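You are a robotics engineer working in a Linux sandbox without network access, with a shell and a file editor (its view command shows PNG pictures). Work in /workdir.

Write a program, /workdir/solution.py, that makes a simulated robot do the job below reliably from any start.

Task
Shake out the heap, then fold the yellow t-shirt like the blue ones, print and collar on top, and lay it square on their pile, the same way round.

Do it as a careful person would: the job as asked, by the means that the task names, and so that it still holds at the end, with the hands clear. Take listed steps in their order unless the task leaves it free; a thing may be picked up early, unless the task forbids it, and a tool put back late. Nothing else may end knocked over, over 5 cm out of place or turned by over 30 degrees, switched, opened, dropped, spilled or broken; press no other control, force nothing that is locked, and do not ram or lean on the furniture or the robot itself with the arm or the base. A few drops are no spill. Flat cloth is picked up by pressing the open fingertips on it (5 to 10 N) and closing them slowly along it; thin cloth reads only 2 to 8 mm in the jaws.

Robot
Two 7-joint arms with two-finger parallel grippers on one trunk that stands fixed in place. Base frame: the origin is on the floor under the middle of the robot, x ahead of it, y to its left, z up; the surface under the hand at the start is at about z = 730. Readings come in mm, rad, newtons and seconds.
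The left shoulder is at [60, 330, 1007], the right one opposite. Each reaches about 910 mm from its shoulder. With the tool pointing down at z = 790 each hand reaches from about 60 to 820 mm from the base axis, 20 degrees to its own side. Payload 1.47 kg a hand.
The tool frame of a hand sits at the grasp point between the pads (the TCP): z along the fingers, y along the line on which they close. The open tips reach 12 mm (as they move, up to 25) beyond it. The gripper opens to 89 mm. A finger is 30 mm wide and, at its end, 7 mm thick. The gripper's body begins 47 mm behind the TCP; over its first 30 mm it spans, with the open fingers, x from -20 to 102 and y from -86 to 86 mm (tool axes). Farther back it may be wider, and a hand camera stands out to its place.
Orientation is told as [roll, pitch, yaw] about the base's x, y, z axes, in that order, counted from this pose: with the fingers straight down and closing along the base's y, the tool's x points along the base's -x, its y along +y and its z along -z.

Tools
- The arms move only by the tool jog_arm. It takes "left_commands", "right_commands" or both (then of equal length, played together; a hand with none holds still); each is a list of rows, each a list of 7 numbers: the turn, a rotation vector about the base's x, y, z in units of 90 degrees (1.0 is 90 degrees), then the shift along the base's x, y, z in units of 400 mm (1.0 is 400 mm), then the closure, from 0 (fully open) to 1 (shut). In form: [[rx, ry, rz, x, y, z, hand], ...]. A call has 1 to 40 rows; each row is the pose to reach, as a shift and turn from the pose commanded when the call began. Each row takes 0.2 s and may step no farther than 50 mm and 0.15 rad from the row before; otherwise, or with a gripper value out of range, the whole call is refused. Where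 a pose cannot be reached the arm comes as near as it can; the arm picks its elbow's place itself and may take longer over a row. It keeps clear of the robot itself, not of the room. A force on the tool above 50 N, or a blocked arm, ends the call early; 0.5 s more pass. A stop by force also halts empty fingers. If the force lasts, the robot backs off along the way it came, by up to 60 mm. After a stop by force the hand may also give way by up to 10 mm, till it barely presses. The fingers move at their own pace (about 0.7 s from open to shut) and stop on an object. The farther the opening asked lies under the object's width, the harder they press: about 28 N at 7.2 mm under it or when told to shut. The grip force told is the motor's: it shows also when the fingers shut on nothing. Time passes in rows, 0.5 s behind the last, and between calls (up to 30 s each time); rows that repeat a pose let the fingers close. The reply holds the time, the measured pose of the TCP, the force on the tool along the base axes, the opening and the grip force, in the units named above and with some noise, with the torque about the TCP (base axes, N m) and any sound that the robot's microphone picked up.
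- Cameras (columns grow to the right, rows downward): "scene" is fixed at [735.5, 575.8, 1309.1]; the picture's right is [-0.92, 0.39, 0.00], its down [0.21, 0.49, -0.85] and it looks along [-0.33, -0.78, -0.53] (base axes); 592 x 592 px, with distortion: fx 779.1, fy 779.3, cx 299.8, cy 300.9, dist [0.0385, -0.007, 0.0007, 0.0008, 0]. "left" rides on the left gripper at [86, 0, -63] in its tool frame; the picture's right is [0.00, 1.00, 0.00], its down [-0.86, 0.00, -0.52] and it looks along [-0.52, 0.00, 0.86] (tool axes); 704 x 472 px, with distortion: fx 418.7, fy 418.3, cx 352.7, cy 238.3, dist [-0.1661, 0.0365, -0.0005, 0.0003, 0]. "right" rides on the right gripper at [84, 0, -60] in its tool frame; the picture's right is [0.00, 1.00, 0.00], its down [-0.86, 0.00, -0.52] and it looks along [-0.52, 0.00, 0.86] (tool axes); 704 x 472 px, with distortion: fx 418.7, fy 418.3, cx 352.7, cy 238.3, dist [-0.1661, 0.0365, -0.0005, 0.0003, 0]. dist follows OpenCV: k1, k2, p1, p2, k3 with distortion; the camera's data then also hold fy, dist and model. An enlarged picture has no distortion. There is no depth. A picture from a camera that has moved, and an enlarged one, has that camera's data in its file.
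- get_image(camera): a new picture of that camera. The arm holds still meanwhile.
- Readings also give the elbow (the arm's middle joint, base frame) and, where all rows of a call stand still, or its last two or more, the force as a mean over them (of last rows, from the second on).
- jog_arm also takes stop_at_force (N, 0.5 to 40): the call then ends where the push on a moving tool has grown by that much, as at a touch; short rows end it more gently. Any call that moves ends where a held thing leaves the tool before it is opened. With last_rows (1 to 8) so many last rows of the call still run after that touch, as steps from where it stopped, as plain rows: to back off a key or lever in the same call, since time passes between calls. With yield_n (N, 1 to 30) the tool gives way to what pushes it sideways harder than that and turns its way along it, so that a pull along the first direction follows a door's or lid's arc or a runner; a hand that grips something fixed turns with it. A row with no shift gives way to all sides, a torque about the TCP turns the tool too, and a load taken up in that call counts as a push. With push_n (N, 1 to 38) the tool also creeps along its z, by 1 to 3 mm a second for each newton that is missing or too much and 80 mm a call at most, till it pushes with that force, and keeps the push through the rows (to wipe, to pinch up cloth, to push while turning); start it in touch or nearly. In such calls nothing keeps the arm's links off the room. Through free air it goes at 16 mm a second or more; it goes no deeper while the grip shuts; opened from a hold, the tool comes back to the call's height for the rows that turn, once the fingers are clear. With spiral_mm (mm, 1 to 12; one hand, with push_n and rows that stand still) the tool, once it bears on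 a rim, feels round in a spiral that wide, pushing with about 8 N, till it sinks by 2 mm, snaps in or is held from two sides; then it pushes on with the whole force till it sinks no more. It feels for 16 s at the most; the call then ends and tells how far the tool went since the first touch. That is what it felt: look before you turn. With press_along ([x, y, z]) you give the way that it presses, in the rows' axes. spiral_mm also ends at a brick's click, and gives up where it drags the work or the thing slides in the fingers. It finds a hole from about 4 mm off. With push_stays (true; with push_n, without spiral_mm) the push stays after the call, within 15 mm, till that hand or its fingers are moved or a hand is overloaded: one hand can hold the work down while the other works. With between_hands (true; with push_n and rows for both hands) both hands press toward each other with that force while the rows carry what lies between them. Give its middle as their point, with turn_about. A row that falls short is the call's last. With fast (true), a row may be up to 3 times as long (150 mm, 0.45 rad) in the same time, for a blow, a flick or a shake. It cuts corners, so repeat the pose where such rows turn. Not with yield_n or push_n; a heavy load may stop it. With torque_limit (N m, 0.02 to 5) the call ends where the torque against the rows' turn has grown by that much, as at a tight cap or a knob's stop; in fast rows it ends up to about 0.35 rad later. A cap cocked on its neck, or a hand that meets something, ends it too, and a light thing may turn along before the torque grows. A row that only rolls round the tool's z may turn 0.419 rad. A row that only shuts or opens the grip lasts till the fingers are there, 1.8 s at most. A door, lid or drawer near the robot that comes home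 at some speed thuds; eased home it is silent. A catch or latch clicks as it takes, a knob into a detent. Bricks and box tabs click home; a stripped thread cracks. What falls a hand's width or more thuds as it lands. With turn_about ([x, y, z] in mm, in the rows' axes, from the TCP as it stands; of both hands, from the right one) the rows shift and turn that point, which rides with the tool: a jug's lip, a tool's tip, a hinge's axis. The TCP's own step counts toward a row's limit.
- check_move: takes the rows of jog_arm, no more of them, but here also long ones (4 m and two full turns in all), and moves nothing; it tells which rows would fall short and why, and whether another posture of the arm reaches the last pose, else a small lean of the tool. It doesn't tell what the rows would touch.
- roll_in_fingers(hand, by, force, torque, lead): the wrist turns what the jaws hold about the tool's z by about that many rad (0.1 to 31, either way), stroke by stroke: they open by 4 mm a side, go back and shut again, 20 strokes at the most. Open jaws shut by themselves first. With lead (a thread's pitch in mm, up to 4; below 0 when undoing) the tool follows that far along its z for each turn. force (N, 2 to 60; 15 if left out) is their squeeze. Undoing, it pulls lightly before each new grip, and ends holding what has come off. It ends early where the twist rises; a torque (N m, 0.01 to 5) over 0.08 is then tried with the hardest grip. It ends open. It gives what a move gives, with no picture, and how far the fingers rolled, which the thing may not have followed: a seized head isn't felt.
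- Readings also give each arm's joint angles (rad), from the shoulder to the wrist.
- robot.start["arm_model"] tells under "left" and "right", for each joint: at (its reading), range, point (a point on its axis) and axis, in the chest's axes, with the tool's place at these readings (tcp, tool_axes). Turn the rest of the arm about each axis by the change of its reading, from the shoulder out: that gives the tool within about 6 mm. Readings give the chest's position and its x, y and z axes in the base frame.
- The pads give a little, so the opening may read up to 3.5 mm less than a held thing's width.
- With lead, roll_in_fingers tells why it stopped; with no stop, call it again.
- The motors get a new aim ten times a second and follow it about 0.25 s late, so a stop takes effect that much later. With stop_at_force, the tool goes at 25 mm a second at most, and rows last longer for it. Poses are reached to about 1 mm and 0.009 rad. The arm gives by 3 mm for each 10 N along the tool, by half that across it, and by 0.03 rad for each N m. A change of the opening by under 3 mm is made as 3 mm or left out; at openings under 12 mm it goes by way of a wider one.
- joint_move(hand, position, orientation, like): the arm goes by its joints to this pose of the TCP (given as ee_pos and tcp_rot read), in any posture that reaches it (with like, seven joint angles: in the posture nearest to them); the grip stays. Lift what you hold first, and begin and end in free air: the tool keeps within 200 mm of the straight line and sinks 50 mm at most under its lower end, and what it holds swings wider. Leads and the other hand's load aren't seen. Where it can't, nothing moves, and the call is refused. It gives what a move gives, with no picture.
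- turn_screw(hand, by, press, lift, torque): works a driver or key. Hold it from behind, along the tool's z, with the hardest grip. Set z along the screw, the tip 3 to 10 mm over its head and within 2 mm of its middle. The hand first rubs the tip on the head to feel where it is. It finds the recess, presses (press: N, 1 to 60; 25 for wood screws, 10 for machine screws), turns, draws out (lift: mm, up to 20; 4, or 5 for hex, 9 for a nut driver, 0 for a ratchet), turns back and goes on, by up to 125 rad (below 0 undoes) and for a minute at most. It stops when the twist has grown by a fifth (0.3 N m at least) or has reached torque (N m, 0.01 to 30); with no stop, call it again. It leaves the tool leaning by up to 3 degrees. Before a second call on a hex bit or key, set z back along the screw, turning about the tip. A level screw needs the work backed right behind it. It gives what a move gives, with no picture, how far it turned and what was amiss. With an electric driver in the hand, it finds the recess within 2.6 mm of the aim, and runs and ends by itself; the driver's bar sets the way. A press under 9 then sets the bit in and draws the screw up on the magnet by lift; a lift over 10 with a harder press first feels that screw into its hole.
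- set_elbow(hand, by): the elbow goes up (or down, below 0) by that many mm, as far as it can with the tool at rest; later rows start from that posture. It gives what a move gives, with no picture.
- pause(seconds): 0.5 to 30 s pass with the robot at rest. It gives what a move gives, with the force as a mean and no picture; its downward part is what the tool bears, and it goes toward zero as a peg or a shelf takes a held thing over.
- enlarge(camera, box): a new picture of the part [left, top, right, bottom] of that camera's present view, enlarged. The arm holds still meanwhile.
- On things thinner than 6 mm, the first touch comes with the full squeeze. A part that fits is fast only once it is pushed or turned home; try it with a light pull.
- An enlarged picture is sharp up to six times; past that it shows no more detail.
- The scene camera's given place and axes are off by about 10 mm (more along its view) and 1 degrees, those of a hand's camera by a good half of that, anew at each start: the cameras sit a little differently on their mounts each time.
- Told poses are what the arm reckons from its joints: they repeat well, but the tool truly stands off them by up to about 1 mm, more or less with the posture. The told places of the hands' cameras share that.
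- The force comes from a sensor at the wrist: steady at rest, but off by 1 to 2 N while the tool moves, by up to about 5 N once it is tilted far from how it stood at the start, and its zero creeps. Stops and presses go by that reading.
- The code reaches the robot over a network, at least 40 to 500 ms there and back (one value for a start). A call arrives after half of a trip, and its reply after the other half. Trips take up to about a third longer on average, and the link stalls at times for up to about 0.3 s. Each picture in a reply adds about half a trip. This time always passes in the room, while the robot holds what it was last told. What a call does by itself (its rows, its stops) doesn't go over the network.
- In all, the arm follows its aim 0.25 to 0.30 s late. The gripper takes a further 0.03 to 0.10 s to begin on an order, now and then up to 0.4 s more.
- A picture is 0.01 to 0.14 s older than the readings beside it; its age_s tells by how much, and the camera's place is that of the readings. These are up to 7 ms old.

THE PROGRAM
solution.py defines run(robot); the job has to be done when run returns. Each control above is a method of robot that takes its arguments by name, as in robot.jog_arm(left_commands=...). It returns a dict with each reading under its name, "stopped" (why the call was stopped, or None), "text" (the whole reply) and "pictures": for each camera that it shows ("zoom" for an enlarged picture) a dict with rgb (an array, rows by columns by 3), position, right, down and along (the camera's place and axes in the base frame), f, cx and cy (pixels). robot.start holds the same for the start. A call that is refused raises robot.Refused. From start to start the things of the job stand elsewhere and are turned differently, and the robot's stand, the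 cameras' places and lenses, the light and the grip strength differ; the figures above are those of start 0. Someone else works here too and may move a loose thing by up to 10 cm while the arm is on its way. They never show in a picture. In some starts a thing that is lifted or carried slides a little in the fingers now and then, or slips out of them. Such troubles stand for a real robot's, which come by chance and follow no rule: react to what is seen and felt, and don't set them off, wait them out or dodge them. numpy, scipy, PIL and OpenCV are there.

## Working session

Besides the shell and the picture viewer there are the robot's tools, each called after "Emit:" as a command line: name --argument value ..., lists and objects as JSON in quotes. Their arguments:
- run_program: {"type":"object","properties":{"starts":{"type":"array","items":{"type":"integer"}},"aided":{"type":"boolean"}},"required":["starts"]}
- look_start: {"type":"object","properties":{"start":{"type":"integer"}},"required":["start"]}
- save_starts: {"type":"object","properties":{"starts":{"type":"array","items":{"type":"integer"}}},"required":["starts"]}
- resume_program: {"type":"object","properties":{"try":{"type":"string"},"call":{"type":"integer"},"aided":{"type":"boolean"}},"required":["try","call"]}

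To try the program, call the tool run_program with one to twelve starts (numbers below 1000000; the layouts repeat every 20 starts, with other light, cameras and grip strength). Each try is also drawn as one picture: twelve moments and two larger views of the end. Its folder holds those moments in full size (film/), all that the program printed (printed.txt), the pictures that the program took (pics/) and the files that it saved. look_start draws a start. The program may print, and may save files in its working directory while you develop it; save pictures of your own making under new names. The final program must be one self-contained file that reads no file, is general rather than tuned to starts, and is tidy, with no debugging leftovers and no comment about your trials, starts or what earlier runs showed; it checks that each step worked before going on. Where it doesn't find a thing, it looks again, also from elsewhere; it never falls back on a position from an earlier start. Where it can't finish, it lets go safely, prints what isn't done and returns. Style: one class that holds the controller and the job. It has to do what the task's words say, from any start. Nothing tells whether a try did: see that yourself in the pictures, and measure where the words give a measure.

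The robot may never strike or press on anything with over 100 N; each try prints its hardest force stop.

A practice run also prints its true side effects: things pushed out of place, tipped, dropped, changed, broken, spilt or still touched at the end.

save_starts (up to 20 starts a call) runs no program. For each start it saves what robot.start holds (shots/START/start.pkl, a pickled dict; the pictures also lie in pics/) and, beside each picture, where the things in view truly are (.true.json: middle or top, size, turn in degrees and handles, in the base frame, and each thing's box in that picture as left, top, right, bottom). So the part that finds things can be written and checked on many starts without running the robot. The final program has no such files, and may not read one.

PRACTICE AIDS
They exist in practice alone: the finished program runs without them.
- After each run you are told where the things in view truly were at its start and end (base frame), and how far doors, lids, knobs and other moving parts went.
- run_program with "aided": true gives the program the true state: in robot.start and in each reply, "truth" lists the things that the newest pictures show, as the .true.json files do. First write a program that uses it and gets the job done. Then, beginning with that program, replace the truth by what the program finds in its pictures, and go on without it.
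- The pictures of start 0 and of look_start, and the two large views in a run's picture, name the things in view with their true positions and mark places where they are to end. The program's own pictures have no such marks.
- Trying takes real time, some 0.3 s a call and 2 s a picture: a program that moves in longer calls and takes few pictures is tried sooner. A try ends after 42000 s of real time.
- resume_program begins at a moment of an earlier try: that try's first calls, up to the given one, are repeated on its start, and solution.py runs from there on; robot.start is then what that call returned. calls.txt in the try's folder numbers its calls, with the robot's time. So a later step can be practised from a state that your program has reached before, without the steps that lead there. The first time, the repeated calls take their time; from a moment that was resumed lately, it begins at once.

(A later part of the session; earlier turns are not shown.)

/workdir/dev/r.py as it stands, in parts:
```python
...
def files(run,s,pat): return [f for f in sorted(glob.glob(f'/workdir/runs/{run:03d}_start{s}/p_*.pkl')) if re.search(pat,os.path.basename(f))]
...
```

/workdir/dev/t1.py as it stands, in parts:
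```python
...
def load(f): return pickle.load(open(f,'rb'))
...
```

```bash
cd /workdir/src && cat y_dbg.py y_keys.py x_trial.py; ls ../dev ../runs; cat ../dev/r.py; cat ../dev/t9.py ../dev/t10.py ../dev/lg.py
```

```text
import time, pickle, sys
np.set_printoptions(precision=1, suppress=True, linewidth=200)
CENTRES = {(521,-155):0,(538,-153):1,(515,-162):2,(516,-151):3,(523,-148):4,(509,-159):5,(528,-148):6,(515,-151):7,(516,-171):8,(515,-178):9,(542,-161):10,(533,-172):12,(533,-150):13,(532,-181):14,(518,-173):15,(531,-174):16,(531,-156):17,(513,-153):18,(539,-154):19}
def log(*a):
    with open('log.txt', 'a') as f: print(*a, file=f)
def layout(robot):
    t = [t for t in robot.start.get('truth') or [] if 'yellow' in t['name']]
    return CENTRES[min(CENTRES, key=lambda c: np.hypot(c[0]-t[0]['centre'][0], c[1]-t[0]['centre'][1]))] if t else 0
class Spy:
    def __init__(s, robot):
        s.r = robot; s.start = robot.start; s.Refused = robot.Refused; s.t0 = time.time(); s.n = 0; s.calls = 0; s.job = None
    def __getattr__(s, name):
        def call(**kw):
            f = sys._getframe(1); names = []
            while f: names.append(f.f_code.co_name); f = f.f_back
            names = [n for n in names if n not in ('send', 'move', 'attempt', 'carry', 'picture', 'look', 'call', 'snap') and not n.startswith('<')]
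            r = getattr(s.r, name)(**kw); s.calls += 1
            if name in ('get_image', 'enlarge'):
                c = 'zoom' if name == 'enlarge' else kw['camera']
                tag = names[1] if names[0] == 'look_at_work' else names[0]
                pickle.dump({**r['pictures'][c], 'truth': r.get('truth'), 'mount': s.job.mount, 'wood': s.job.wood, 'held': s.job.last_held}, open(f'p_{s.n:03d}_{c}_{tag}.pkl', 'wb'))
                if c != 'right': log(f'   pic {s.n} {c} {tag} call {s.calls}', *[f"open {t.get('lies_open')}" for t in r.get('truth') or [] if 'yellow' in t['name']])
                s.n += 1
            else:
                extra = [l for l in r['text'].split('\n') if not l.startswith(('time_s', 'left_', 'right_', 'chest', 'left joints', 'right joints'))]
                hs = [h for h in SIDE if h+'_commands' in kw or kw.get('hand') == h]
                n = len(kw.get(hs[0]+'_commands', [])) if hs else 0
                log(f"[{r['time_s']:.1f} real {time.time()-s.t0:.0f}] jog {names[0]} n={n}", *[f"{h[0].upper()} {np.array(r[h+'_ee_pos'])} w{r[h+'_gripper_width']} F{r[h+'_force']} q{np.round(r[h+'_joint angles'],1)}" for h in hs], *extra)
            return r
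        return call

KEYS = {3: [791.0, 418.7, 418.7, 880.4, 358.5, 1440.2, 412.8, -209.2, 1043.9, 119.6, 111.3, 86.9, 153.5, 140.5, 102.0], 23: [734.1, 418.7, 418.7, 602.5, -529.7, 1433.0, 424.3, -185.3, 1051.5, 146.4, 147.2, 127.3, 155.6, 150.6, 114.4], 8: [791.0, 418.7, 418.7, 821.1, 559.7, 1301.4, 444.6, -127.8, 1017.2, 160.4, 154.9, 130.9, 162.9, 148.8, 111.5], 42: [764.9, 418.7, 418.7, 908.8, -404.6, 1371.2, 358.2, -157.9, 1089.0, 144.5, 127.3, 96.8, 161.9, 145.2, 106.4], 5: [791.0, 418.7, 418.7, 781.9, 564.3, 1299.5, 433.0, -163.1, 1067.3, 145.5, 140.1, 124.5, 152.3, 144.8, 117.9], 17: [791.0, 418.7, 418.7, 897.4, 386.0, 1377.6, 445.0, -128.6, 1052.5, 134.4, 123.6, 97.0, 172.3, 151.8, 110.6], 27: [791.0, 418.7, 418.7, 935.0, 276.2, 1398.4, 427.0, -177.8, 1008.7, 136.7, 122.5, 97.7, 183.6, 159.0, 115.1], 9: [628.5, 418.7, 418.7, 938.8, 93.7, 1489.2, 599.5, -264.9, 991.1, 141.3, 129.7, 105.2, 181.7, 160.6, 116.5], 2: [791.0, 418.7, 418.7, 786.4, 396.5, 1515.2, 419.4, -195.0, 1083.4, 128.4, 117.0, 91.3, 148.1, 128.1, 94.0], 57: [767.8, 418.7, 418.7, 797.0, -479.4, 1334.7, 373.2, -118.2, 1081.0, 144.0, 121.7, 92.4, 190.0, 175.2, 135.6], 11: [731.3, 418.7, 418.7, 787.5, 416.4, 1460.3, 414.4, -205.6, 1058.0, 128.3, 121.0, 99.5, 185.4, 163.7, 122.8], 13: [738.5, 418.7, 418.7, 848.9, 480.4, 1369.8, 441.4, -138.8, 1006.0, 134.3, 131.5, 111.5, 158.7, 144.4, 107.7], 6: [773.9, 418.7, 418.7, 965.3, -390.7, 1304.0, 435.1, -158.4, 1026.6, 142.3, 121.3, 90.1, 173.4, 145.6, 101.5], 14: [661.6, 418.7, 418.7, 665.6, -418.4, 1485.2, 444.1, -130.7, 1042.6, 149.1, 146.2, 120.7, 167.7, 152.1, 112.0], 19: [791.0, 418.7, 418.7, 842.4, 298.0, 1492.6, 426.5, -180.5, 1040.9, 142.2, 139.1, 116.7, 146.0, 139.9, 111.0], 29: [791.0, 418.7, 418.7, 962.1, -4.3, 1483.4, 438.7, -147.9, 1031.7, 166.2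, 149.1, 115.3, 173.3, 158.5, 118.5], 49: [753.9, 418.7, 418.7, 803.2, -561.0, 1263.3, 364.5, -143.9, 1095.2, 140.7, 128.0, 103.2, 157.4, 143.0, 111.0], 7: [791.0, 418.7, 418.7, 931.8, 514.1, 1313.3, 426.6, -179.4, 1081.0, 151.3, 144.3, 124.3, 172.6, 156.4, 117.4], 0: [779.1, 418.7, 418.7, 735.5, 575.8, 1309.1, 433.9, -160.9, 1003.1, 154.1, 142.1, 113.1, 151.7, 136.6, 97.1], 22: [791.0, 418.7, 418.7, 937.5, 201.3, 1501.3, 428.2, -175.7, 1031.3, 135.3, 124.2, 101.1, 159.0, 152.8, 121.1], 10: [721.0, 418.7, 418.7, 681.7, -481.7, 1442.9, 415.1, -204.8, 1049.3, 163.6, 152.2, 117.2, 180.3, 160.0, 116.6], 18: [650.5, 418.7, 418.7, 894.7, 311.2, 1484.7, 601.3, -254.4, 999.2, 169.0, 148.6, 115.6, 183.6, 162.4, 119.1], 15: [752.9, 418.7, 418.7, 912.3, -434.2, 1353.0, 444.1, -131.8, 1015.2, 149.9, 129.9, 102.9, 165.3, 144.3, 106.9], 43: [791.0, 418.7, 418.7, 669.5, 578.5, 1289.7, 369.5, -130.3, 1083.9, 169.8, 153.9, 124.1, 179.5, 158.7, 119.8], 37: [775.4, 418.7, 418.7, 801.6, 340.7, 1488.5, 371.7, -121.6, 1075.5, 142.2, 131.3, 106.7, 187.7, 169.7, 135.2], 12: [730.0, 418.7, 418.7, 933.7, 170.9, 1477.1, 370.8, -124.9, 1091.6, 129.2, 118.9, 99.0, 160.9, 150.7, 123.2], 16: [750.6, 418.7, 418.7, 841.6, 467.4, 1417.9, 431.4, -168.4, 1018.6, 132.6, 124.5, 101.7, 153.6, 145.2, 111.7], 4: [696.7, 418.7, 418.7, 647.3, -384.7, 1491.9, 371.3, -124.1, 1092.5, 158.2, 141.5, 108.4, 174.6, 153.0, 111.0], 1: [791.0, 418.7, 418.7, 874.7, 493.6, 1285.7, 434.1, -160.4, 1069.8, 161.7, 153.4, 129.6, 174.2, 157.7, 119.6]}
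def start_number(robot):
    s = robot.start; p = s['pictures']
    key = [p['scene']['f'], p['right']['f'], p['left']['f'], *p['scene']['position'], *s['right_ee_pos'], *(p[c]['rgb'].mean((0, 1))[i] for c in ('scene', 'right') for i in range(3))]
    return min(KEYS, key=lambda k: distance(KEYS[k], key))

VARIANTS = {  # start: style, grip, release, side allowance, half allowance
    3: ('F', (40, 10, 110), (10, 14, 0), 46, 50), 23: ('C', (44, 14, 110), (10, 14, 25), 46, 50),
    9: ('F', (40, 10, 110), (10, 12, 25), 46, 50), 29: ('C', (56, 20, 110), (14, 14, 25), 46, 50),
    2: ('F', (40, 10, 130), (10, 14, 0), 42, 46), 22: ('C', (44, 14, 130), (10, 14, 0), 42, 46),
    17: ('F', (56, 18, 110), (16, 14, 25), 46, 50), 37: ('F', (32, 6, 130), (8, 12, 0), 50, 54),
    0: ('F', (40, 10, 130), (10, 12, 25), 46, 50), 1: ('C', (56, 20, 130), (14, 14, 0), 46, 54),
    5: ('F', (56, 18, 130), (16, 14, 0), 50, 50), 8: ('F', (40, 10, 110), (10, 20, 0), 42, 50)}
class Trial(ShirtFolder):
    snapping = False
    def snap(self, point):
        x, y = project(self.robot.start['pictures']['scene'], np.array(point, float))
        x, y = np.clip([x, y], 130, 591-130)
        self.robot.enlarge(camera='scene', box=[int(x-130), int(y-130), int(x+130), int(y+130)])
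    def carry(self, paths, step=45):
        try: super().carry(paths, step)
        finally:
            if self.snapping: self.snap(np.mean([self.pose(h)[:3] for h in paths], 0)*[1, 1, .4]+[0, 0, .6*790])
    def open_further(self, cloth, shirt, hem_again):
        if time.time()-self.robot.t0 > CAP: raise TimeoutError
        return super().open_further(cloth, shirt, hem_again)
    def hang_up(self, poses, middle, opening):
        log('SPREAD', opening == 32, poses['left'].round().tolist(), poses['right'].round().tolist())
        return super().hang_up(poses, middle, opening)
    def fold_in_half(self, cloth, heading, length):
        log('STRIP', read_box(cloth, heading)); self.snapping = True
        cloth = super().fold_in_half(cloth, heading, length)
        log('PACKET', read_box(cloth, heading)); return cloth
    def fetch_pile(self, home, packet):
        pile = super().fetch_pile(home, packet); log('PILE', home.frame, pile.frame, pile.size, self.pile_height); return pile
    def judge(self, frame):
        cloth = super().judge(frame); log('PLACED', read_box(cloth, frame[2]), frame); self.snap([*frame[:2], 790])
    def lay_on_pile(self, cloth, packet, pile):
        if self.style == 'F': return super().lay_on_pile(cloth, packet, pile)
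        opening, inset, span = self.GRIP
        edge, _ = extents(to_local(packet.frame, cloth.edge), 0, np.array([span, -span])/2)
        headings = {hand: 90*side for hand, side in SIDE.items()}
        grip = moved_along(packet.frame, edge.mean()+inset)
        self.pinch(abreast(headings, grip, self.TABLE+3, span, 0, 12), opening)
        def over_pile(along, height, lean):
            return abreast(headings, moved_along(pile.frame, along), self.pile_height+height, span, lean, 12)
        length = pile.size[0]
        clear = abreast(headings, moved_along(grip, 130), self.pile_height+length+25, span, 0, 12)
        self.carry(in_turn(abreast(headings, moved_along(grip, 60), self.TABLE+140, span, 0, 12), clear), 40)
        self.carry(in_turn(*3*[over_pile(-length/2, length+25, 0)]), 40)
        back, height, sweep = self.RELEASE
        end = over_pile(length/2-back, height, 0)
        self.carry(in_turn(over_pile(-length/2+5, length-30, 0), end, end), 30)
        if sweep:
            swept = over_pile(length/2-back+sweep, height+4, 0)
            self.move({hand: [opened(end[hand], 30), swept[hand]] for hand in SIDE}, 20)
            end = swept
        self.let_go(end, 30)
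CAP = 4300
def run(robot):
    import traceback
    k = start_number(robot)
    spy = Spy(robot); job = spy.job = Trial(spy)
    job.style, job.GRIP, job.RELEASE, job.SIDE_ALLOWANCE, job.HALF_ALLOWANCE = VARIANTS[k]
    log('VARIANT', k, VARIANTS[k])
    try: job.work()
    except Exception as e:
        log(traceback.format_exc()); print('FAILED', repr(e))
        job.put_down(); job.look_at_work()
../dev:
c1.py
cloth.py
dry.py
dry2.py
dry3.py
dry4.py
e1.py
e2.py
e3.py
e4.py
e_job_007.py
f1.py
f2.py
keys.py
kin.py
lg.py
lib.py
mk.sh
mock.py
p1.py
pv.py
r.py
reach.py
show.py
st.py
t1.py
t10.py
t11.py
t2.py
t3.py
t4.py
t5.py
t6.py
t7.py
t8.py
t9.py
u1.py
u2.py
u3.py
vis.py

../runs:
002_start0
003_start0
003_start1
003_start2
003_start3
004_start0
004_start1
004_start12
004_start15
004_start17
004_start18
004_start2
004_start3
004_start4
004_start6
004_start7
004_start9
005_start0
005_start1
005_start14
005_start15
005_start17
005_start2
005_start3
005_start4
005_start5
005_start6
005_start8
005_start9
006_start0
006_start1
006_start2
006_start3
006_start4
006_start5
007_start0
007_start1
007_start12
007_start15
007_start17
007_start2
007_start3
007_start4
007_start5
007_start6
007_start8
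007_start9
008_start0
008_start1
008_start12
008_start15
008_start17
008_start2
008_start3
008_start4
008_start5
008_start6
008_start8
008_start9
009_start0
009_start1
009_start12
009_start2
009_start3
009_start4
009_start5
009_start6
009_start8
009_start9
010_start0
010_start1
010_start2
011_start0
011_start1
011_start10
011_start2
011_start23
011_start3
011_start4
011_start5
011_start6
011_start7
011_start8
011_start9
013_start0
013_start1
013_start17
013_start2
013_start22
013_start23
013_start29
013_start3
013_start37
013_start5
013_start8
013_start9
exec(open('/workdir/dev/t1.py').read().split("if __name__")[0]); exec(open('/workdir/src/d_shape.py').read())
import os,re
def files(run,s,pat): return [f for f in sorted(glob.glob(f'/workdir/runs/{run:03d}_start{s}/p_*.pkl')) if re.search(pat,os.path.basename(f))]
def topof(f,h=735):
    z=load(f); return overhead(remount(z,z['mount']),h),z
def clothof(f,h=735,col='yellow'):
    top,z=topof(f,h); c=find_cloth(top,z['wood'],col)
    if c: c.truth=[t for t in z['truth'] or [] if 'yellow' in t['name']]; c.held=z['held']
    return c
def grid(im):
    for x in range(300,801,100):
        for y in range(-1000,201,100): cv2.drawMarker(im,px([x,y]),(0,0,255),cv2.MARKER_CROSS,7,1)
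    return im
def starts(run): return sorted(int(d.split('start')[1]) for d in glob.glob(f'/workdir/runs/{run:03d}_start*'))
exec(open('/workdir/dev/r.py').read())
run=int(sys.argv[1]); ims=[]; N=7
for s in map(int,sys.argv[2:]):
    L=open(f'/workdir/runs/{run:03d}_start{s}/log.txt').read().split('\n')
    row=[]
    for f in files(run,s,'zoom_lay_flat')[:N]:
        n=int(os.path.basename(f)[2:5]); top,z=topof(f); im=top.copy()
        i=[k for k,l in enumerate(L) if l.startswith(f'   pic {n} zoom')][0]; note=''
        for l in L[i+1:]:
            if 'zoom' in l: break
            if l.startswith('SPREAD'):
                note+='H' if l.split()[1]=='True' else 'S'
                for a,col in zip(re.findall(r'\[(.*?)\]',l),((255,0,0),(0,0,255))):
                    p=np.array([float(x) for x in a.split(',')]); cv2.line(im,px(p[:2]+16*toward(p[3]+90)),px(p[:2]-16*toward(p[3]+90)),col,4)
            if 'left the tool' in l: note+='!'
            if 'put_down' in l and 'P' not in note: note+='P'
            if 'out of reach' in l: note+='R'
            if 'other arm' in l: note+='A'
            if 'drag_in' in l and 'D' not in note: note+='D'
        t=[t for t in z['truth'] or [] if 'yellow' in t['name']]
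        if t:
            for k,c in enumerate(t[0]['own_corners']): cv2.circle(im,px(c),7,(0,160,0) if k<2 else (255,0,255),2)
        row.append(crop(im,f'{s} {note}',830,270,130,-500))
    ims+=row+[np.zeros_like(row[0])]*(N-len(row))
sheet(ims,N,'a',0.55)
exec(open('/workdir/dev/r.py').read())
ims=[]; run=int(sys.argv[1])
for s in map(int,sys.argv[2:]):
    fs=files(run,s,'zoom_(lay_flat|fold)'); fs=[f for f in fs if load(f)['position'][1]<300]
    k=[i for i,f in enumerate(fs) if 'fold_side' in f][0]
    row=[crop(grid(topof(f,738)[0]),f'{s}',780,270,150,-360) for f in fs[k-1:k+3]]
    js=[f for f in files(run,s,'zoom_judge') if load(f)['position'][1]<300]
    for f in js[:1]:
        c=load(f)['position']; row.append(crop(grid(topof(f,792)[0]),f'{s}',780,270,c[1]+255,c[1]-255))
    row=[cv2.resize(r,row[0].shape[1::-1]) for r in row]
    ims+=row+[np.zeros_like(row[0])]*(5-len(row))
sheet(ims,5,'a',0.9)
import sys,re
def brief(path,pat='.'):
    out=[];t0=r0=0
    for l in open(path):
        m=re.match(r'\[([\d.]+) real (\d+)\] (\w+) (\S*) ?(n=\d+)?',l)
        if not m:
            if not l.startswith(('   truth','pinch')) and re.search(pat,l): out.append(l.strip()[:150])
            continue
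        t,r=float(m[1]),int(m[2])
        hs=re.findall(r'([LR]) \[\s*(\S+)\s+(\S+)\s+([\d.]+)\s*\] w([\d.]+) F\[(.*?)\]',l)
        tail=l.split(']')[-1].strip()[:90]
        s=f"{t:.0f} {m[4]} {m[5] or ''} {t-t0:.1f}s/{r-r0} "+' '.join(f"{h[0]}z{float(h[3]):.0f} w{h[4]} F{','.join(str(round(float(x))) for x in h[5].split(','))}" for h in hs)+' '+tail
        if re.search(pat,s): out.append(s)
        t0,r0=t,r
    return out
if __name__=='__main__':
    print('\n'.join(brief(sys.argv[1],sys.argv[2] if len(sys.argv)>2 else '.')))
```

```bash
cd /workdir/dev && python3 t10.py 13 3 5 8 && cat cloth.py c1.py
```

```text
"""Rough home-made cloth model (no self-collision) for trying out hand paths."""
import numpy as np, cv2, copy
from scipy.spatial import cKDTree
exec(open('/workdir/src/a_head.py').read()); exec(open('/workdir/src/b_arm.py').read())
G=9810.
class Cloth:
    def __init__(s,frame=(298,-100,0),up=False,h=10.5,ell=9.,mu=.5,air=1.,seed=0,damp=1.):
        I,J=np.meshgrid(np.arange(0,43),np.arange(-24,25),indexing='ij'); uv=np.stack([437-I*h,J*h],-1)
        ok=np.array([cv2.pointPolygonTest(SHIRT.astype(np.float32),tuple(map(float,p)),True)>-4 for p in uv.reshape(-1,2)]).reshape(I.shape)
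        idx=np.full((47,53),-1); idx[2:-2,2:-2][ok]=np.arange(ok.sum()); s.uv=uv[ok]; s.n=len(s.uv)
        at=lambda a,b: idx[2+a:45+a,2+b:51+b][ok]
        def grp(*o): g=np.stack([at(*k) for k in o],1); return g[(g>=0).all(1)]
        E=[grp((0,0),d) for d in ((1,0),(0,1),(1,1),(1,-1))]; s.e=np.concatenate(E); s.L=distance(s.uv[s.e[:,0]],s.uv[s.e[:,1]])
        s.k=np.concatenate([np.full(len(e),k) for e,k in zip(E,(1,1,.03,.03))])*(11000/h)**2
        T=[grp((-a,-b),(0,0),(a,b)) for a,b in ((1,0),(0,1),(1,1),(1,-1))]; s.t=np.concatenate(T)
        s.kb=np.concatenate([np.full(len(t),k) for t,k in zip(T,(.67,.67,.33,.33))])*G*ell**3/h**2
        s.q=grp((0,0),(1,0),(1,1),(0,1)); s.mu,s.air,s.damp=mu,air,damp; s.flip=-1 if up else 1
        r=np.random.default_rng(seed); s.x=np.c_[to_table(np.array(frame,float),s.uv*[1,s.flip]),730+r.random(s.n)*.5]; s.v=np.zeros_like(s.x)
        s.selfc=True; s.held={}; s.hand={}; s.dt=5e-4; s.frames=[]; s.time=0
    def acc(s,i,f): return np.stack([np.bincount(i,f[:,k],s.n) for k in range(3)],1)
    def slow(s):
        x,t=s.x,s.t; a=x[t[:,1]]-x[t[:,0]]; b=x[t[:,2]]-x[t[:,1]]; la=np.sqrt((a*a).sum(1))[:,None]+1e-6; lb=np.sqrt((b*b).sum(1))[:,None]+1e-6; a/=la; b/=lb
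        c=np.clip((a*b).sum(1),-.9,1)[:,None]; th=np.arccos(c); g=s.kb[:,None]*np.where(th>1e-4,th/np.sqrt(1-c*c+1e-12),1)*(1+.25*th**2)
        fa=g*(b-c*a)/np.maximum(la,6); fb=g*(a-c*b)/np.maximum(lb,6)
        f=s.acc(t.T.ravel(),np.concatenate([-fa,fa-fb,fb]))
        lap=s.v[t[:,0]]-2*s.v[t[:,1]]+s.v[t[:,2]]; f+=s.damp*4*s.acc(t.T.ravel(),np.concatenate([-lap,2*lap,-lap]))
        q=s.q; n=np.cross(x[q[:,2]]-x[q[:,0]],x[q[:,3]]-x[q[:,1]]); n=s.acc(q.T.ravel(),np.tile(n,(4,1))); n/=np.linalg.norm(n,axis=1)[:,None]+1e-9
        s.tick=getattr(s,'tick',-1)+1
        if s.tick%4==0:
            P=cKDTree(x).query_pairs(13,output_type='ndarray'); P=P[distance(s.uv[P[:,0]],s.uv[P[:,1]])>24]
            free=np.ones(s.n,bool)
            for ids,_ in s.held.values(): free[ids]=False
            s.P=P[free[P].any(1)]
        if len(s.P) and s.selfc:
            i,j=s.P.T; d=x[j]-x[i]; l=np.linalg.norm(d,axis=1)[:,None]+1e-6; m=n[i]+n[j]*np.sign((n[i]*n[j]).sum(1))[:,None]; m/=np.linalg.norm(m,axis=1)[:,None]+1e-9
            g=(d*m).sum(1)[:,None]; m*=np.sign(g); g=np.abs(g); side=np.sqrt(np.maximum(l*l-g*g,0)); w=np.clip(1-side/11,0,1)
            dv=s.v[j]-s.v[i]; dn=(dv*m).sum(1)[:,None]; N=w*np.where(g<6,np.maximum(2.0e4*(6-g)-50*dn,0),0); dt_=dv-dn*m
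            F=N*m-np.minimum(.7*N/(np.linalg.norm(dt_,axis=1)[:,None]+1e-6),120*w)*dt_; f+=s.acc(np.r_[i,j],np.r_[-F,F])
        vn=(s.v*n).sum(1)[:,None]; f-=s.air*G/1500**2*vn*np.abs(vn)*n+.6*s.v; f[:,2]-=G; return f
    def step(s,n,targets=None):
        i,j=s.e.T; ij=np.r_[i,j]
        for k in range(n):
            if k%4==0: f0=s.slow()
            d=s.x[j]-s.x[i]; l=np.sqrt((d*d).sum(1))+1e-9; st=l-s.L
            f=d*((s.k*np.where(st<0,.15,1)*st+s.k*1e-4*((s.v[j]-s.v[i])*d).sum(1)/l)/l)[:,None]
            s.v+=s.dt*(f0+s.acc(ij,np.concatenate([f,-f])))
            p=s.x+s.dt*s.v; dz=730-p[:,2]; dx=p[:,0]-287
            for hit,ax,pen in (((dz>0)&(dx>0)&(dz<=dx)&(dz<25)&(p[:,1]<135),2,dz),((dz>0)&(dx>0)&(dz>dx)&(dz<30)&(p[:,1]<135),0,-dx),((p[:,0]<130),0,130-p[:,0])):
                if hit.any():
                    v=s.v[hit]; dv=np.clip(pen[hit]/s.dt,-900,900); o=[a for a in range(3) if a!=ax]; sp=np.sqrt((v[:,o]**2).sum(1))+1e-9
                    v[:,o]*=np.maximum(1-s.mu*np.abs(dv)/sp,0)[:,None]; v[:,ax]+=dv; s.v[hit]=v
            for ids,goal in (targets or []): s.v[ids]=(goal-s.x[ids])/((n-k)*s.dt)
            s.x+=s.dt*s.v
        s.time+=n*s.dt
    def wait(s,t):
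        for _ in range(int(t/.05)): s.step(100,[(ids,s.x[ids].copy()) for ids,_ in s.held.values()])
    def pinch(s,poses,opening=32):
        T=[]
        for hand,p in poses.items():
            loc=to_local(np.r_[p[:2],p[3]],s.x[:,:2]); ids=np.flatnonzero((np.abs(loc[:,0]+7*(np.hypot(*p[4:6])>8))<(15 if np.hypot(*p[4:6])<15 else 10))&(np.abs(loc[:,1])<opening/2+5)&(s.x[:,2]<770))
            y=loc[ids,1]; mid=(y.min()+y.max())/2; goal=np.c_[to_table(np.r_[p[:2],p[3]],np.c_[loc[ids,0],np.sign(y-mid)*1.5]),731+np.abs(y-mid).max()-np.abs(y-mid)]
            s.held[hand]=(ids,turn_of(p).inv().apply(goal-p[:3])); s.hand[hand]=np.array(p[:6]); T.append((ids,goal))
        s.step(500,T); s.wait(.1)
    def go(s,paths,step=45,settle=.5,film=0):
        cnt=len(next(iter(paths.values()))); steps=np.broadcast_to(step,cnt); rows={h:[s.hand[h]] for h in paths}
        for k in range(cnt):
            parts=max([1]+[max(distance(rows[h][-1][:3],paths[h][k][:3])/steps[k],np.radians(distance(rows[h][-1][3:6],paths[h][k][3:6]))/(.0027*max(steps[k],45))) for h in paths])
            for h in paths: rows[h]+=list(np.linspace(rows[h][-1],paths[h][k][:6],int(np.ceil(parts))+1)[1:])
        n=len(rows[h])-1; tt=np.arange(0,n*.2+settle,.025)
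        tr={h:ndimage.gaussian_filter1d(np.stack([np.interp(tt-.15,np.arange(n+1)*.2,c) for c in np.array(rows[h]).T],1),2.8,axis=0,mode='nearest') for h in paths}
        for i in range(len(tt)):
            for h in paths: s.hand[h]=tr[h][i]
            s.step(50,[(ids,s.hand[h][:3]+turn_of(s.hand[h]).apply(loc)) for h,(ids,loc) in s.held.items()])
            if film and i%film==0: s.frames.append(s.x.copy())
    def release(s,t=.8): s.held={}; s.wait(t)
    def near(s,u,v): return distance(s.uv,[u,v]).argmin()
    def draw(s,label='',box=(780,260,170,-380),x=None,k=.75):
        x=s.x if x is None else x; im=np.full((int((box[0]-box[1])*k),int((box[2]-box[3])*k),3),215,np.uint8); q=s.q
        n=np.cross(x[q[:,2]]-x[q[:,0]],x[q[:,3]]-x[q[:,1]]); n/=np.linalg.norm(n,axis=1)[:,None]+1e-9
        P=np.int32(np.c_[box[2]-x[:,1],box[0]-x[:,0]]*k*16); z=x[q,2].mean(1)
        for i in np.argsort(z+.02*np.abs(s.uv[q[:,0],1])+.003*s.uv[q[:,0],0]*getattr(s,'halved',0)):
            back=n[i,2]<0; sh=.45+.55*abs(n[i]@[.3,.5,.81]); c=np.array([225,190,60] if back else [235,140,60])*sh+np.array([0,0,4])*min(z[i]-730,45)
            cv2.fillConvexPoly(im,P[q[i]],tuple(map(float,c)),cv2.LINE_AA,4)
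        cv2.putText(im,label,(3,14),0,.42,(0,0,200),1); return im
def sheet(ims,n):
    ims=ims+[np.zeros_like(ims[0])]*(-len(ims)%n); cv2.imwrite('/workdir/v/a.png',np.vstack([np.hstack(ims[i:i+n]) for i in range(0,len(ims),n)])[...,::-1])
exec(open('/workdir/dev/cloth.py').read())
import time
from multiprocessing import Pool
def report(c,y0=-100):
    x=c.x; w=[x[np.abs(c.uv[:,0]-u)<6,1].max()-y0 for u in (60,130,220,320,430)]; e=[x[c.near(u,158),1]-y0 for u in (220,320,430)]
    return f"c{np.round(w).astype(int)} e{np.round(e).astype(int)} z{x[:,2].max()-730:.0f}"
def old(a):
    ell,mu,damp=a; c=Cloth((298,-125,0),ell=ell,mu=mu,damp=damp); c.wait(.1); fr=np.array([298,-125,0.])
    poses={'left':pose_at(to_table(fr,[115,205]),730,-76),'right':pose_at(to_table(fr,[426,147]),730,44)}
    c.pinch(poses); crease=np.r_[to_table(fr,[130,89.5]),-92]; P={}
    for h,p in poses.items():
        r=-to_local(crease,p[:2])[0]; P[h]=[shifted(p,r*toward(-92),.8*r)]+2*[shifted(p,(2*r-46)*toward(-92),13)]
    c.go(P,40); c.release(); print(a,report(c,-125)); return c.draw(str(a),(780,280,100,-200),k=1)
if __name__=='__main__':
    t=time.time(); ims=Pool(2).map(old,[(7,.5,1),(9,.5,1),(11,.5,1),(13,.5,1),(9,.3,3),(11,.8,4)]); print(time.time()-t); sheet(ims,6)
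```

View /workdir/v/a.png

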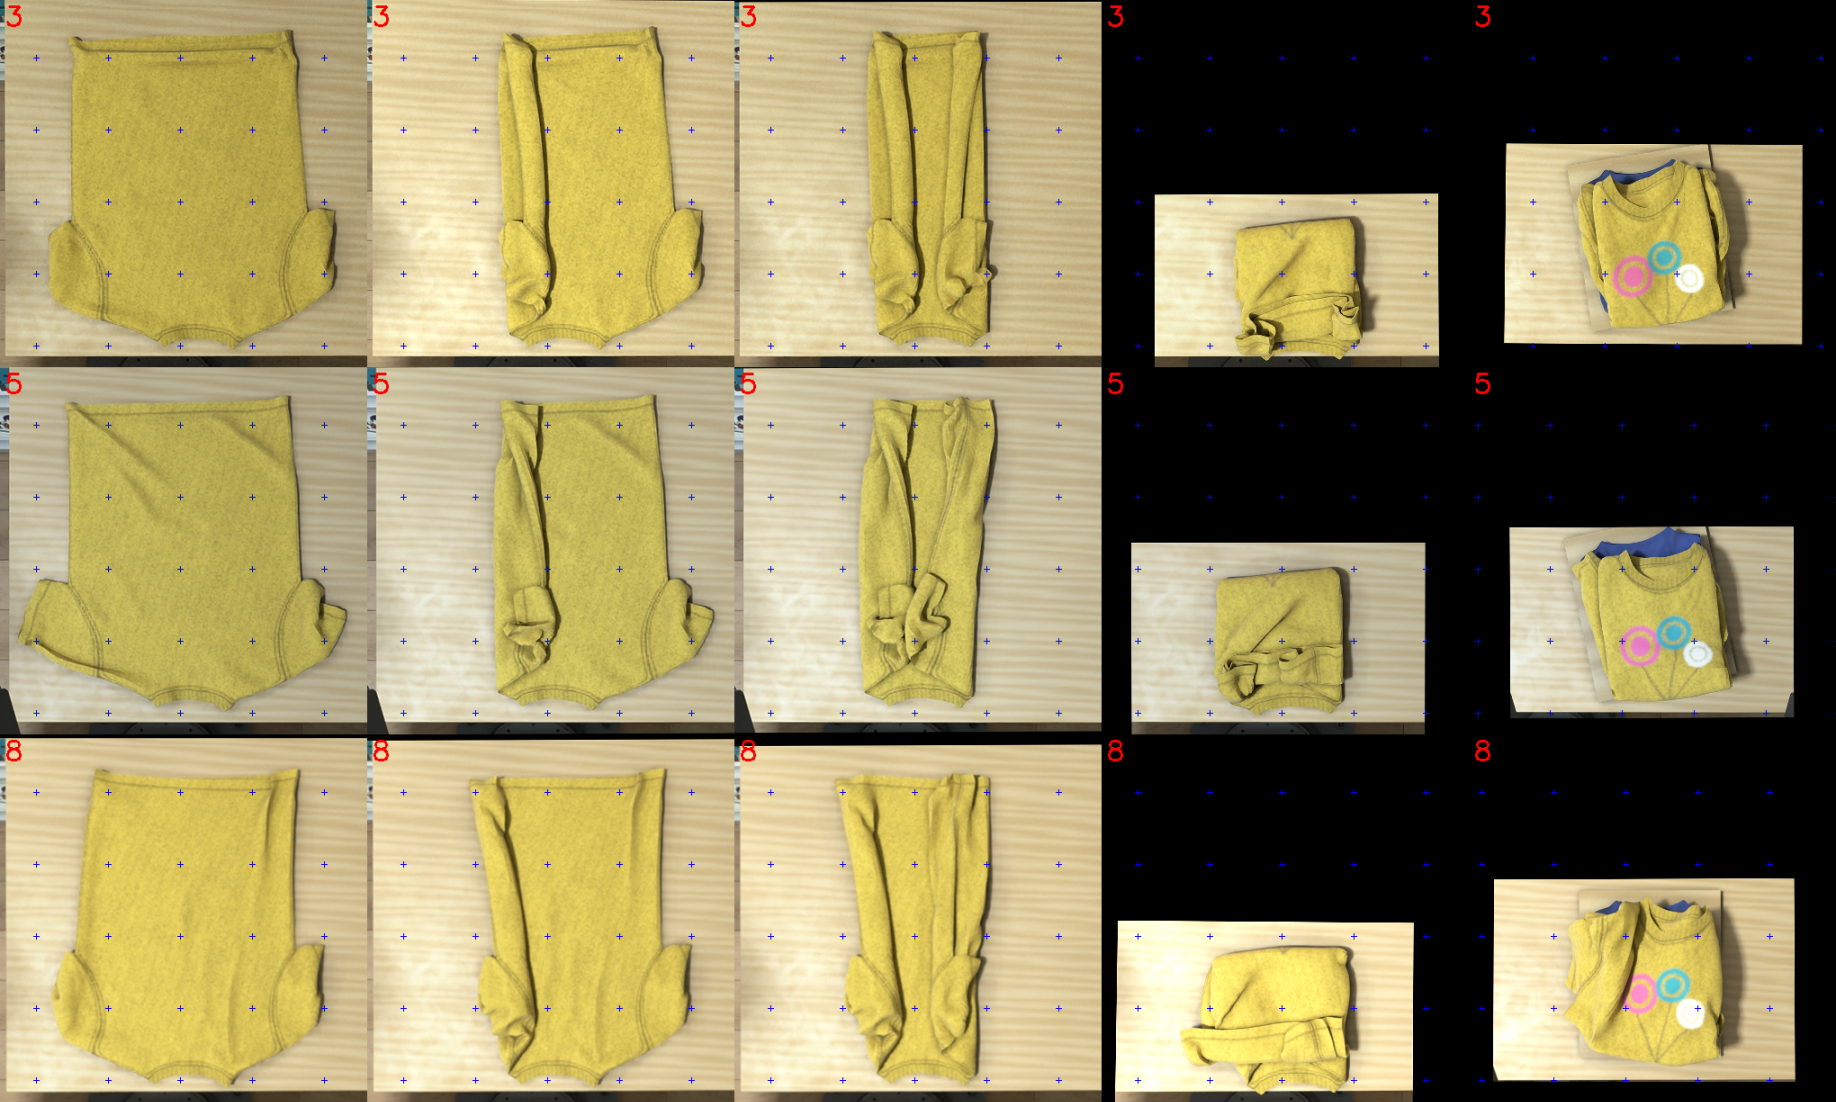

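```bash
cd /workdir/dev && cat > t12.py <<'E'
exec(open('/workdir/dev/r.py').read())
ims=[]
for s in (3,5):
    fs=[f for f in files(13,s,'zoom_fold_side')]
    z=load(fs[-1]); ims.append(cv2.resize(z['rgb'],None,fx=800/z['rgb'].shape[0],fy=800/z['rgb'].shape[0]))
    print(z['rgb'].shape,[ (t['size'],t.get('lies_open')) for t in z['truth'] if 'yellow' in t['name']])
    print([t for t in z['truth'] if 'yellow' in t['name']])
cv2.imwrite('/workdir/v/a.png',np.hstack(ims)[...,::-1])
E
python3 t12.py; ls ../runs/013_start3 | head -80 | tr '\n' ' '; python3 lg.py ../runs/013_start3/log.txt 'pinch|fold_over|let_go|STRIP|PACK|PLACED|PILE'
```

```text
calls.txt film film.png log.txt p_000_right_get_ready.pkl p_001_right_get_ready.pkl p_002_right_get_ready.pkl p_003_right_get_ready.pkl p_004_right_find_pile.pkl p_005_zoom_find_pile.pkl p_006_right_find_pile.pkl p_007_zoom_find_pile.pkl p_008_right_measure_pile.pkl p_009_zoom_measure_pile.pkl p_010_right_find_pile.pkl p_011_zoom_find_pile.pkl p_012_right_find_pile.pkl p_013_zoom_find_pile.pkl p_014_right_lay_flat.pkl p_015_zoom_lay_flat.pkl p_016_right_lay_flat.pkl p_017_zoom_lay_flat.pkl p_018_scene_front_faces_away.pkl p_019_right_lay_flat.pkl p_020_zoom_lay_flat.pkl p_021_scene_front_faces_away.pkl p_022_right_lay_flat.pkl p_023_zoom_lay_flat.pkl p_024_right_fold_side.pkl p_025_zoom_fold_side.pkl p_026_right_fold_side.pkl p_027_zoom_fold_side.pkl p_028_zoom_pinch.pkl p_029_zoom_fold_over.pkl p_030_right_fold_in_half.pkl p_031_zoom_fold_in_half.pkl p_032_right_find_pile.pkl p_033_zoom_find_pile.pkl p_034_right_find_pile.pkl p_035_zoom_find_pile.pkl p_036_right_find_pile.pkl p_037_zoom_find_pile.pkl p_038_right_find_pile.pkl p_039_zoom_find_pile.pkl p_040_zoom_pinch.pkl p_041_zoom_lay_on_pile.pkl p_042_zoom_lay_on_pile.pkl p_043_zoom_lay_on_pile.pkl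 p_044_right_judge.pkl p_045_zoom_judge.pkl p_046_zoom_judge.pkl p_047_right_judge.pkl p_048_zoom_judge.pkl p_049_zoom_judge.pkl pics printed.txt solution.py 44 pinch n=9 3.7s/26 Lz799 w41.9 F0,0,0 Rz799 w42.2 F0,0,0 
48 pinch n=7 4.2s/276 Lz762 w6.1 F0,0,0 Rz762 w4.5 F0,0,0 
61 let_go n=3 2.1s/190 Lz844 w32.0 F0,0,0 Rz844 w32.0 F0,0,0 
70 pinch n=13 5.4s/25 Lz797 w31.7 F0,0,0 Rz798 w31.7 F0,0,0 
78 pinch n=7 8.4s/764 Lz764 w3.8 F0,0,0 Rz764 w1.9 F0,0,0 
90 let_go n=3 2.1s/30 Lz843 w31.7 F0,0,0 Rz844 w32.0 F0,0,0 
98 pinch n=7 4.2s/12 Lz802 w31.7 F0,0,0 Rz798 w32.0 F0,0,0 
107 pinch n=7 8.8s/404 Lz765 w3.8 F0,-1,0 Rz762 w2.6 F0,1,0 
119 let_go n=3 2.1s/45 Lz844 w32.0 F0,0,0 Rz844 w32.3 F0,0,0 
126 pinch n=10 4.7s/16 Lz801 w31.7 F0,0,0 Rz802 w32.0 F0,0,0 
135 pinch n=7 8.8s/447 Lz763 w4.5 F1,0,0 Rz768 w3.8 F-1,0,0 
138 fold_over n=6 2.8s/294 Lz769 w4.5 F1,0,1 Rz770 w3.8 F0,0,0 
140 let_go n=3 1.5s/136 Lz848 w32.3 F0,0,0 Rz851 w32.0 F0,0,0 
147 pinch n=12 4.5s/22 Lz803 w32.0 F0,0,0 Rz799 w31.7 F0,0,0 
160 pinch n=7 12.7s/731 Lz766 w4.5 F1,0,0 Rz762 w2.6 F-1,0,0 
162 fold_over n=6 2.1s/159 Lz772 w4.5 F1,0,1 Rz768 w2.6 F-1,0,1 
164 let_go n=3 2.2s/62 Lz850 w31.7 F0,0,0 Rz846 w31.7 F0,0,0 
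STRIP namespace(frame=array([ 521.6, -118.5,    1.3]), size=array([423.8, 159.5]), fill=np.float64(1.0027089727087146), sticking_out=np.float64(10.423
178 pinch n=7 4.1s/13 Lz802 w38.1 F0,0,0 Rz800 w38.4 F0,0,0 
182 pinch n=7 3.6s/87 Lz766 w3.8 F0,-1,1 Rz763 w5.8 F0,0,1 
pic 28 zoom pinch call 76 open 0.45
186 fold_over n=14 3.9s/114 Lz783 w3.8 F1,-1,2 Rz779 w5.8 F0,0,1 
pic 29 zoom fold_over call 78 open 0.21
188 let_go n=3 2.6s/78 Lz864 w38.1 F0,0,0 Rz858 w38.4 F0,0,0 
PACKET namespace(frame=array([ 381.3, -123.4,    6.4]), size=array([177.1, 167.5]), fill=np.float64(0.9968710528530561), sticking_out=np.float64(14.18
PILE [ 484.5 -708.7  -17. ] [ 447.2 -367.1   10.4] [215.9 175.6] 784.215212617925
223 pinch n=7 3.3s/29 Lz801 w40.0 F0,0,0 Rz801 w40.3 F0,0,0 
231 pinch n=7 8.0s/450 Lz767 w4.8 F1,-1,3 Rz766 w6.7 F0,0,3 
pic 40 zoom pinch call 100 open 0.21
242 let_go n=3 1.7s/44 Lz898 w29.4 F0,0,-1 Rz901 w30.4 F0,0,0 
PLACED namespace(frame=array([ 436.1, -374.3,   11.6]), size=array([206.3, 194.4]), fill=np.float64(0.9387742695463147), sticking_out=np.float64(7.540
PLACED namespace(frame=array([ 477.1, -721.1,  -11.4]), size=array([207.3, 195.5]), fill=np.float64(0.933708377567834), sticking_out=np.float64(6.9901Traceback (most recent call last):
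  File "/workdir/dev/t12.py", line 6, in <module>
    print(z['rgb'].shape,[ (t['size'],t.get('lies_open')) for t in z['truth'] if 'yellow' in t['name']])
                            ~^^^^^^^^
KeyError: 'size'
```

View /workdir/v/a.png

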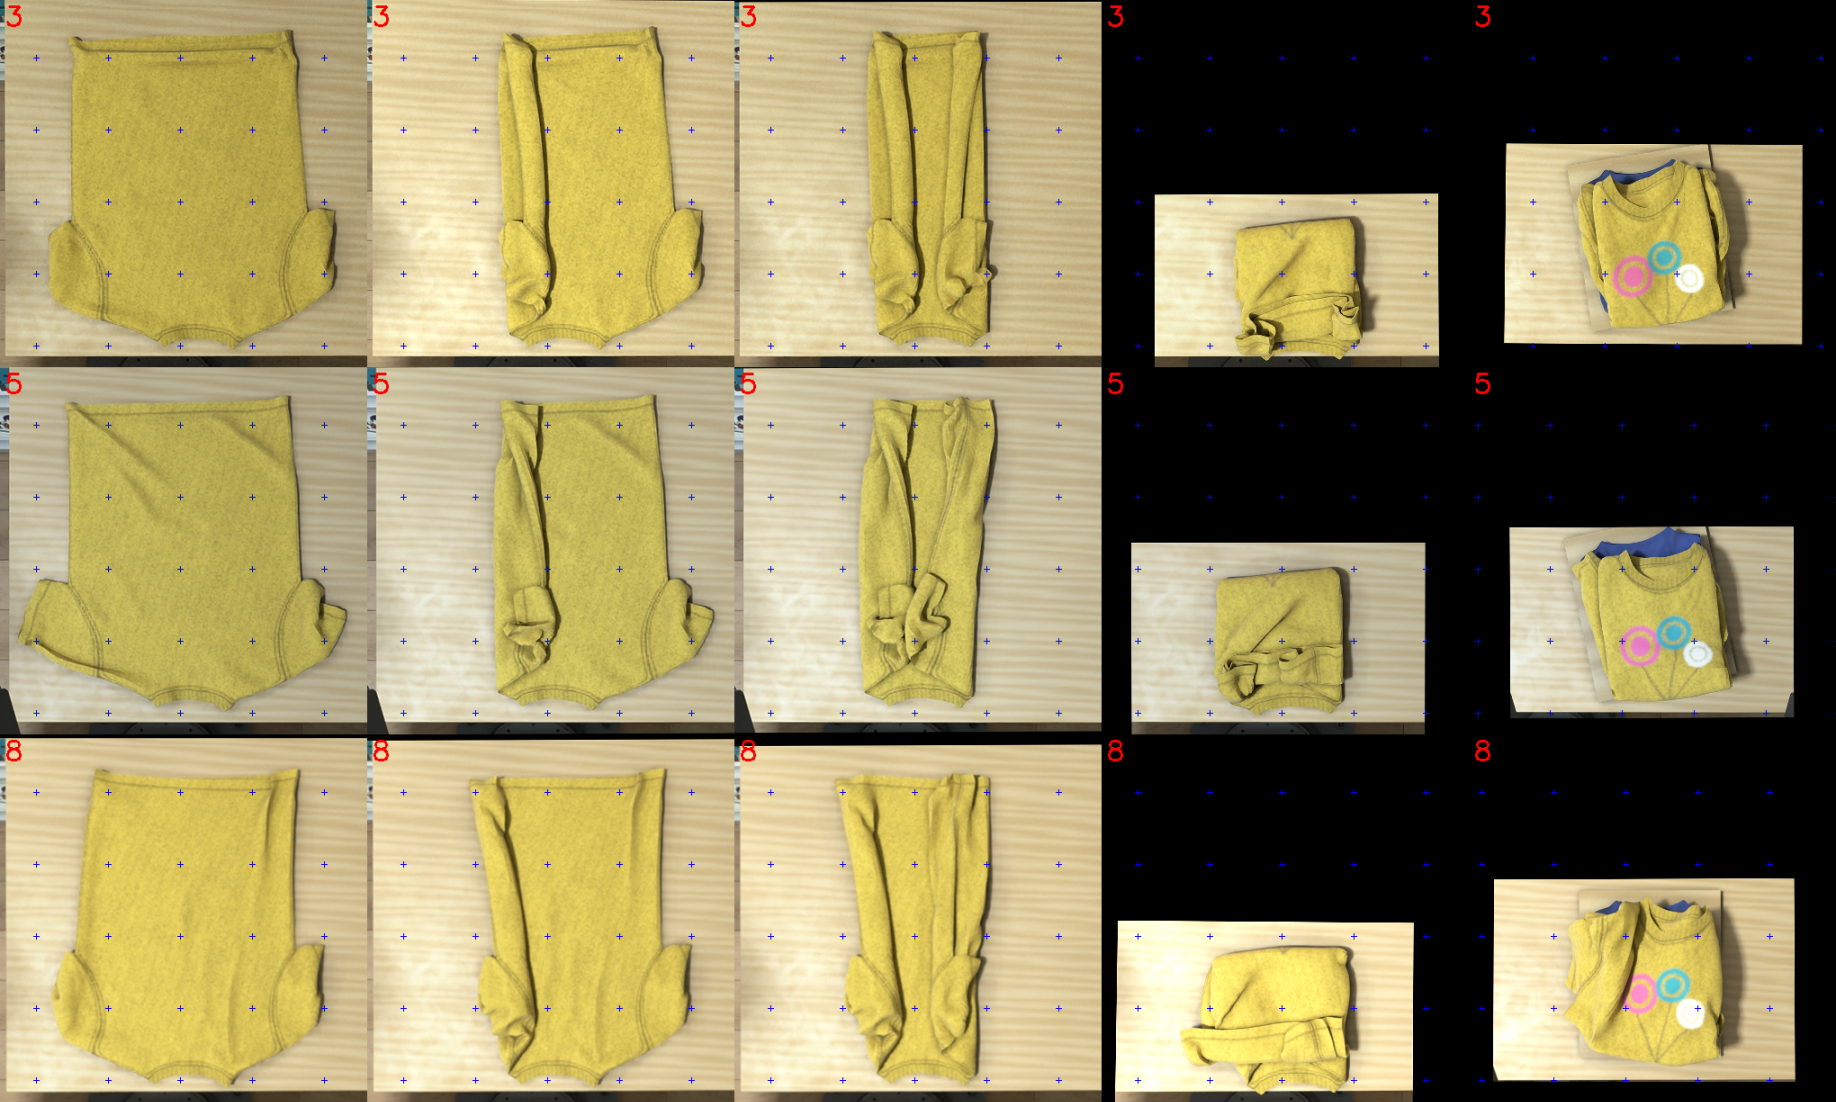

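```bash
cd /workdir/dev && sed -i "/t\['size'\]/d" t12.py && python3 t12.py
```

```text
[{'name': 'yellow t-shirt', 'centre': [508.0, -119.0, 739.0], 'corners': [[318.0, -53.0, 738.0], [320.0, -201.0, 740.0], [739.0, -186.0, 733.0], [734.0, -46.0, 749.0]], 'top_z': 767.0, 'own_corners': [[734.0, -46.0, 749.0], [731.0, -193.0, 752.0], [395.0, -197.0, 744.0], [392.0, -62.0, 740.0]], 'lies_open': 0.45, 'neck': [313.0, -128.0, 732.0]}]
[{'name': 'yellow t-shirt', 'centre': [515.0, -103.0, 739.0], 'corners': [[307.0, -163.0, 732.0], [737.0, -203.0, 732.0], [731.0, -42.0, 748.0], [330.0, -28.0, 740.0]], 'top_z': 767.0, 'own_corners': [[731.0, -42.0, 748.0], [740.0, -164.0, 741.0], [423.0, -135.0, 748.0], [419.0, -41.0, 766.0]], 'lies_open': 0.48, 'neck': [320.0, -111.0, 732.0]}]
```

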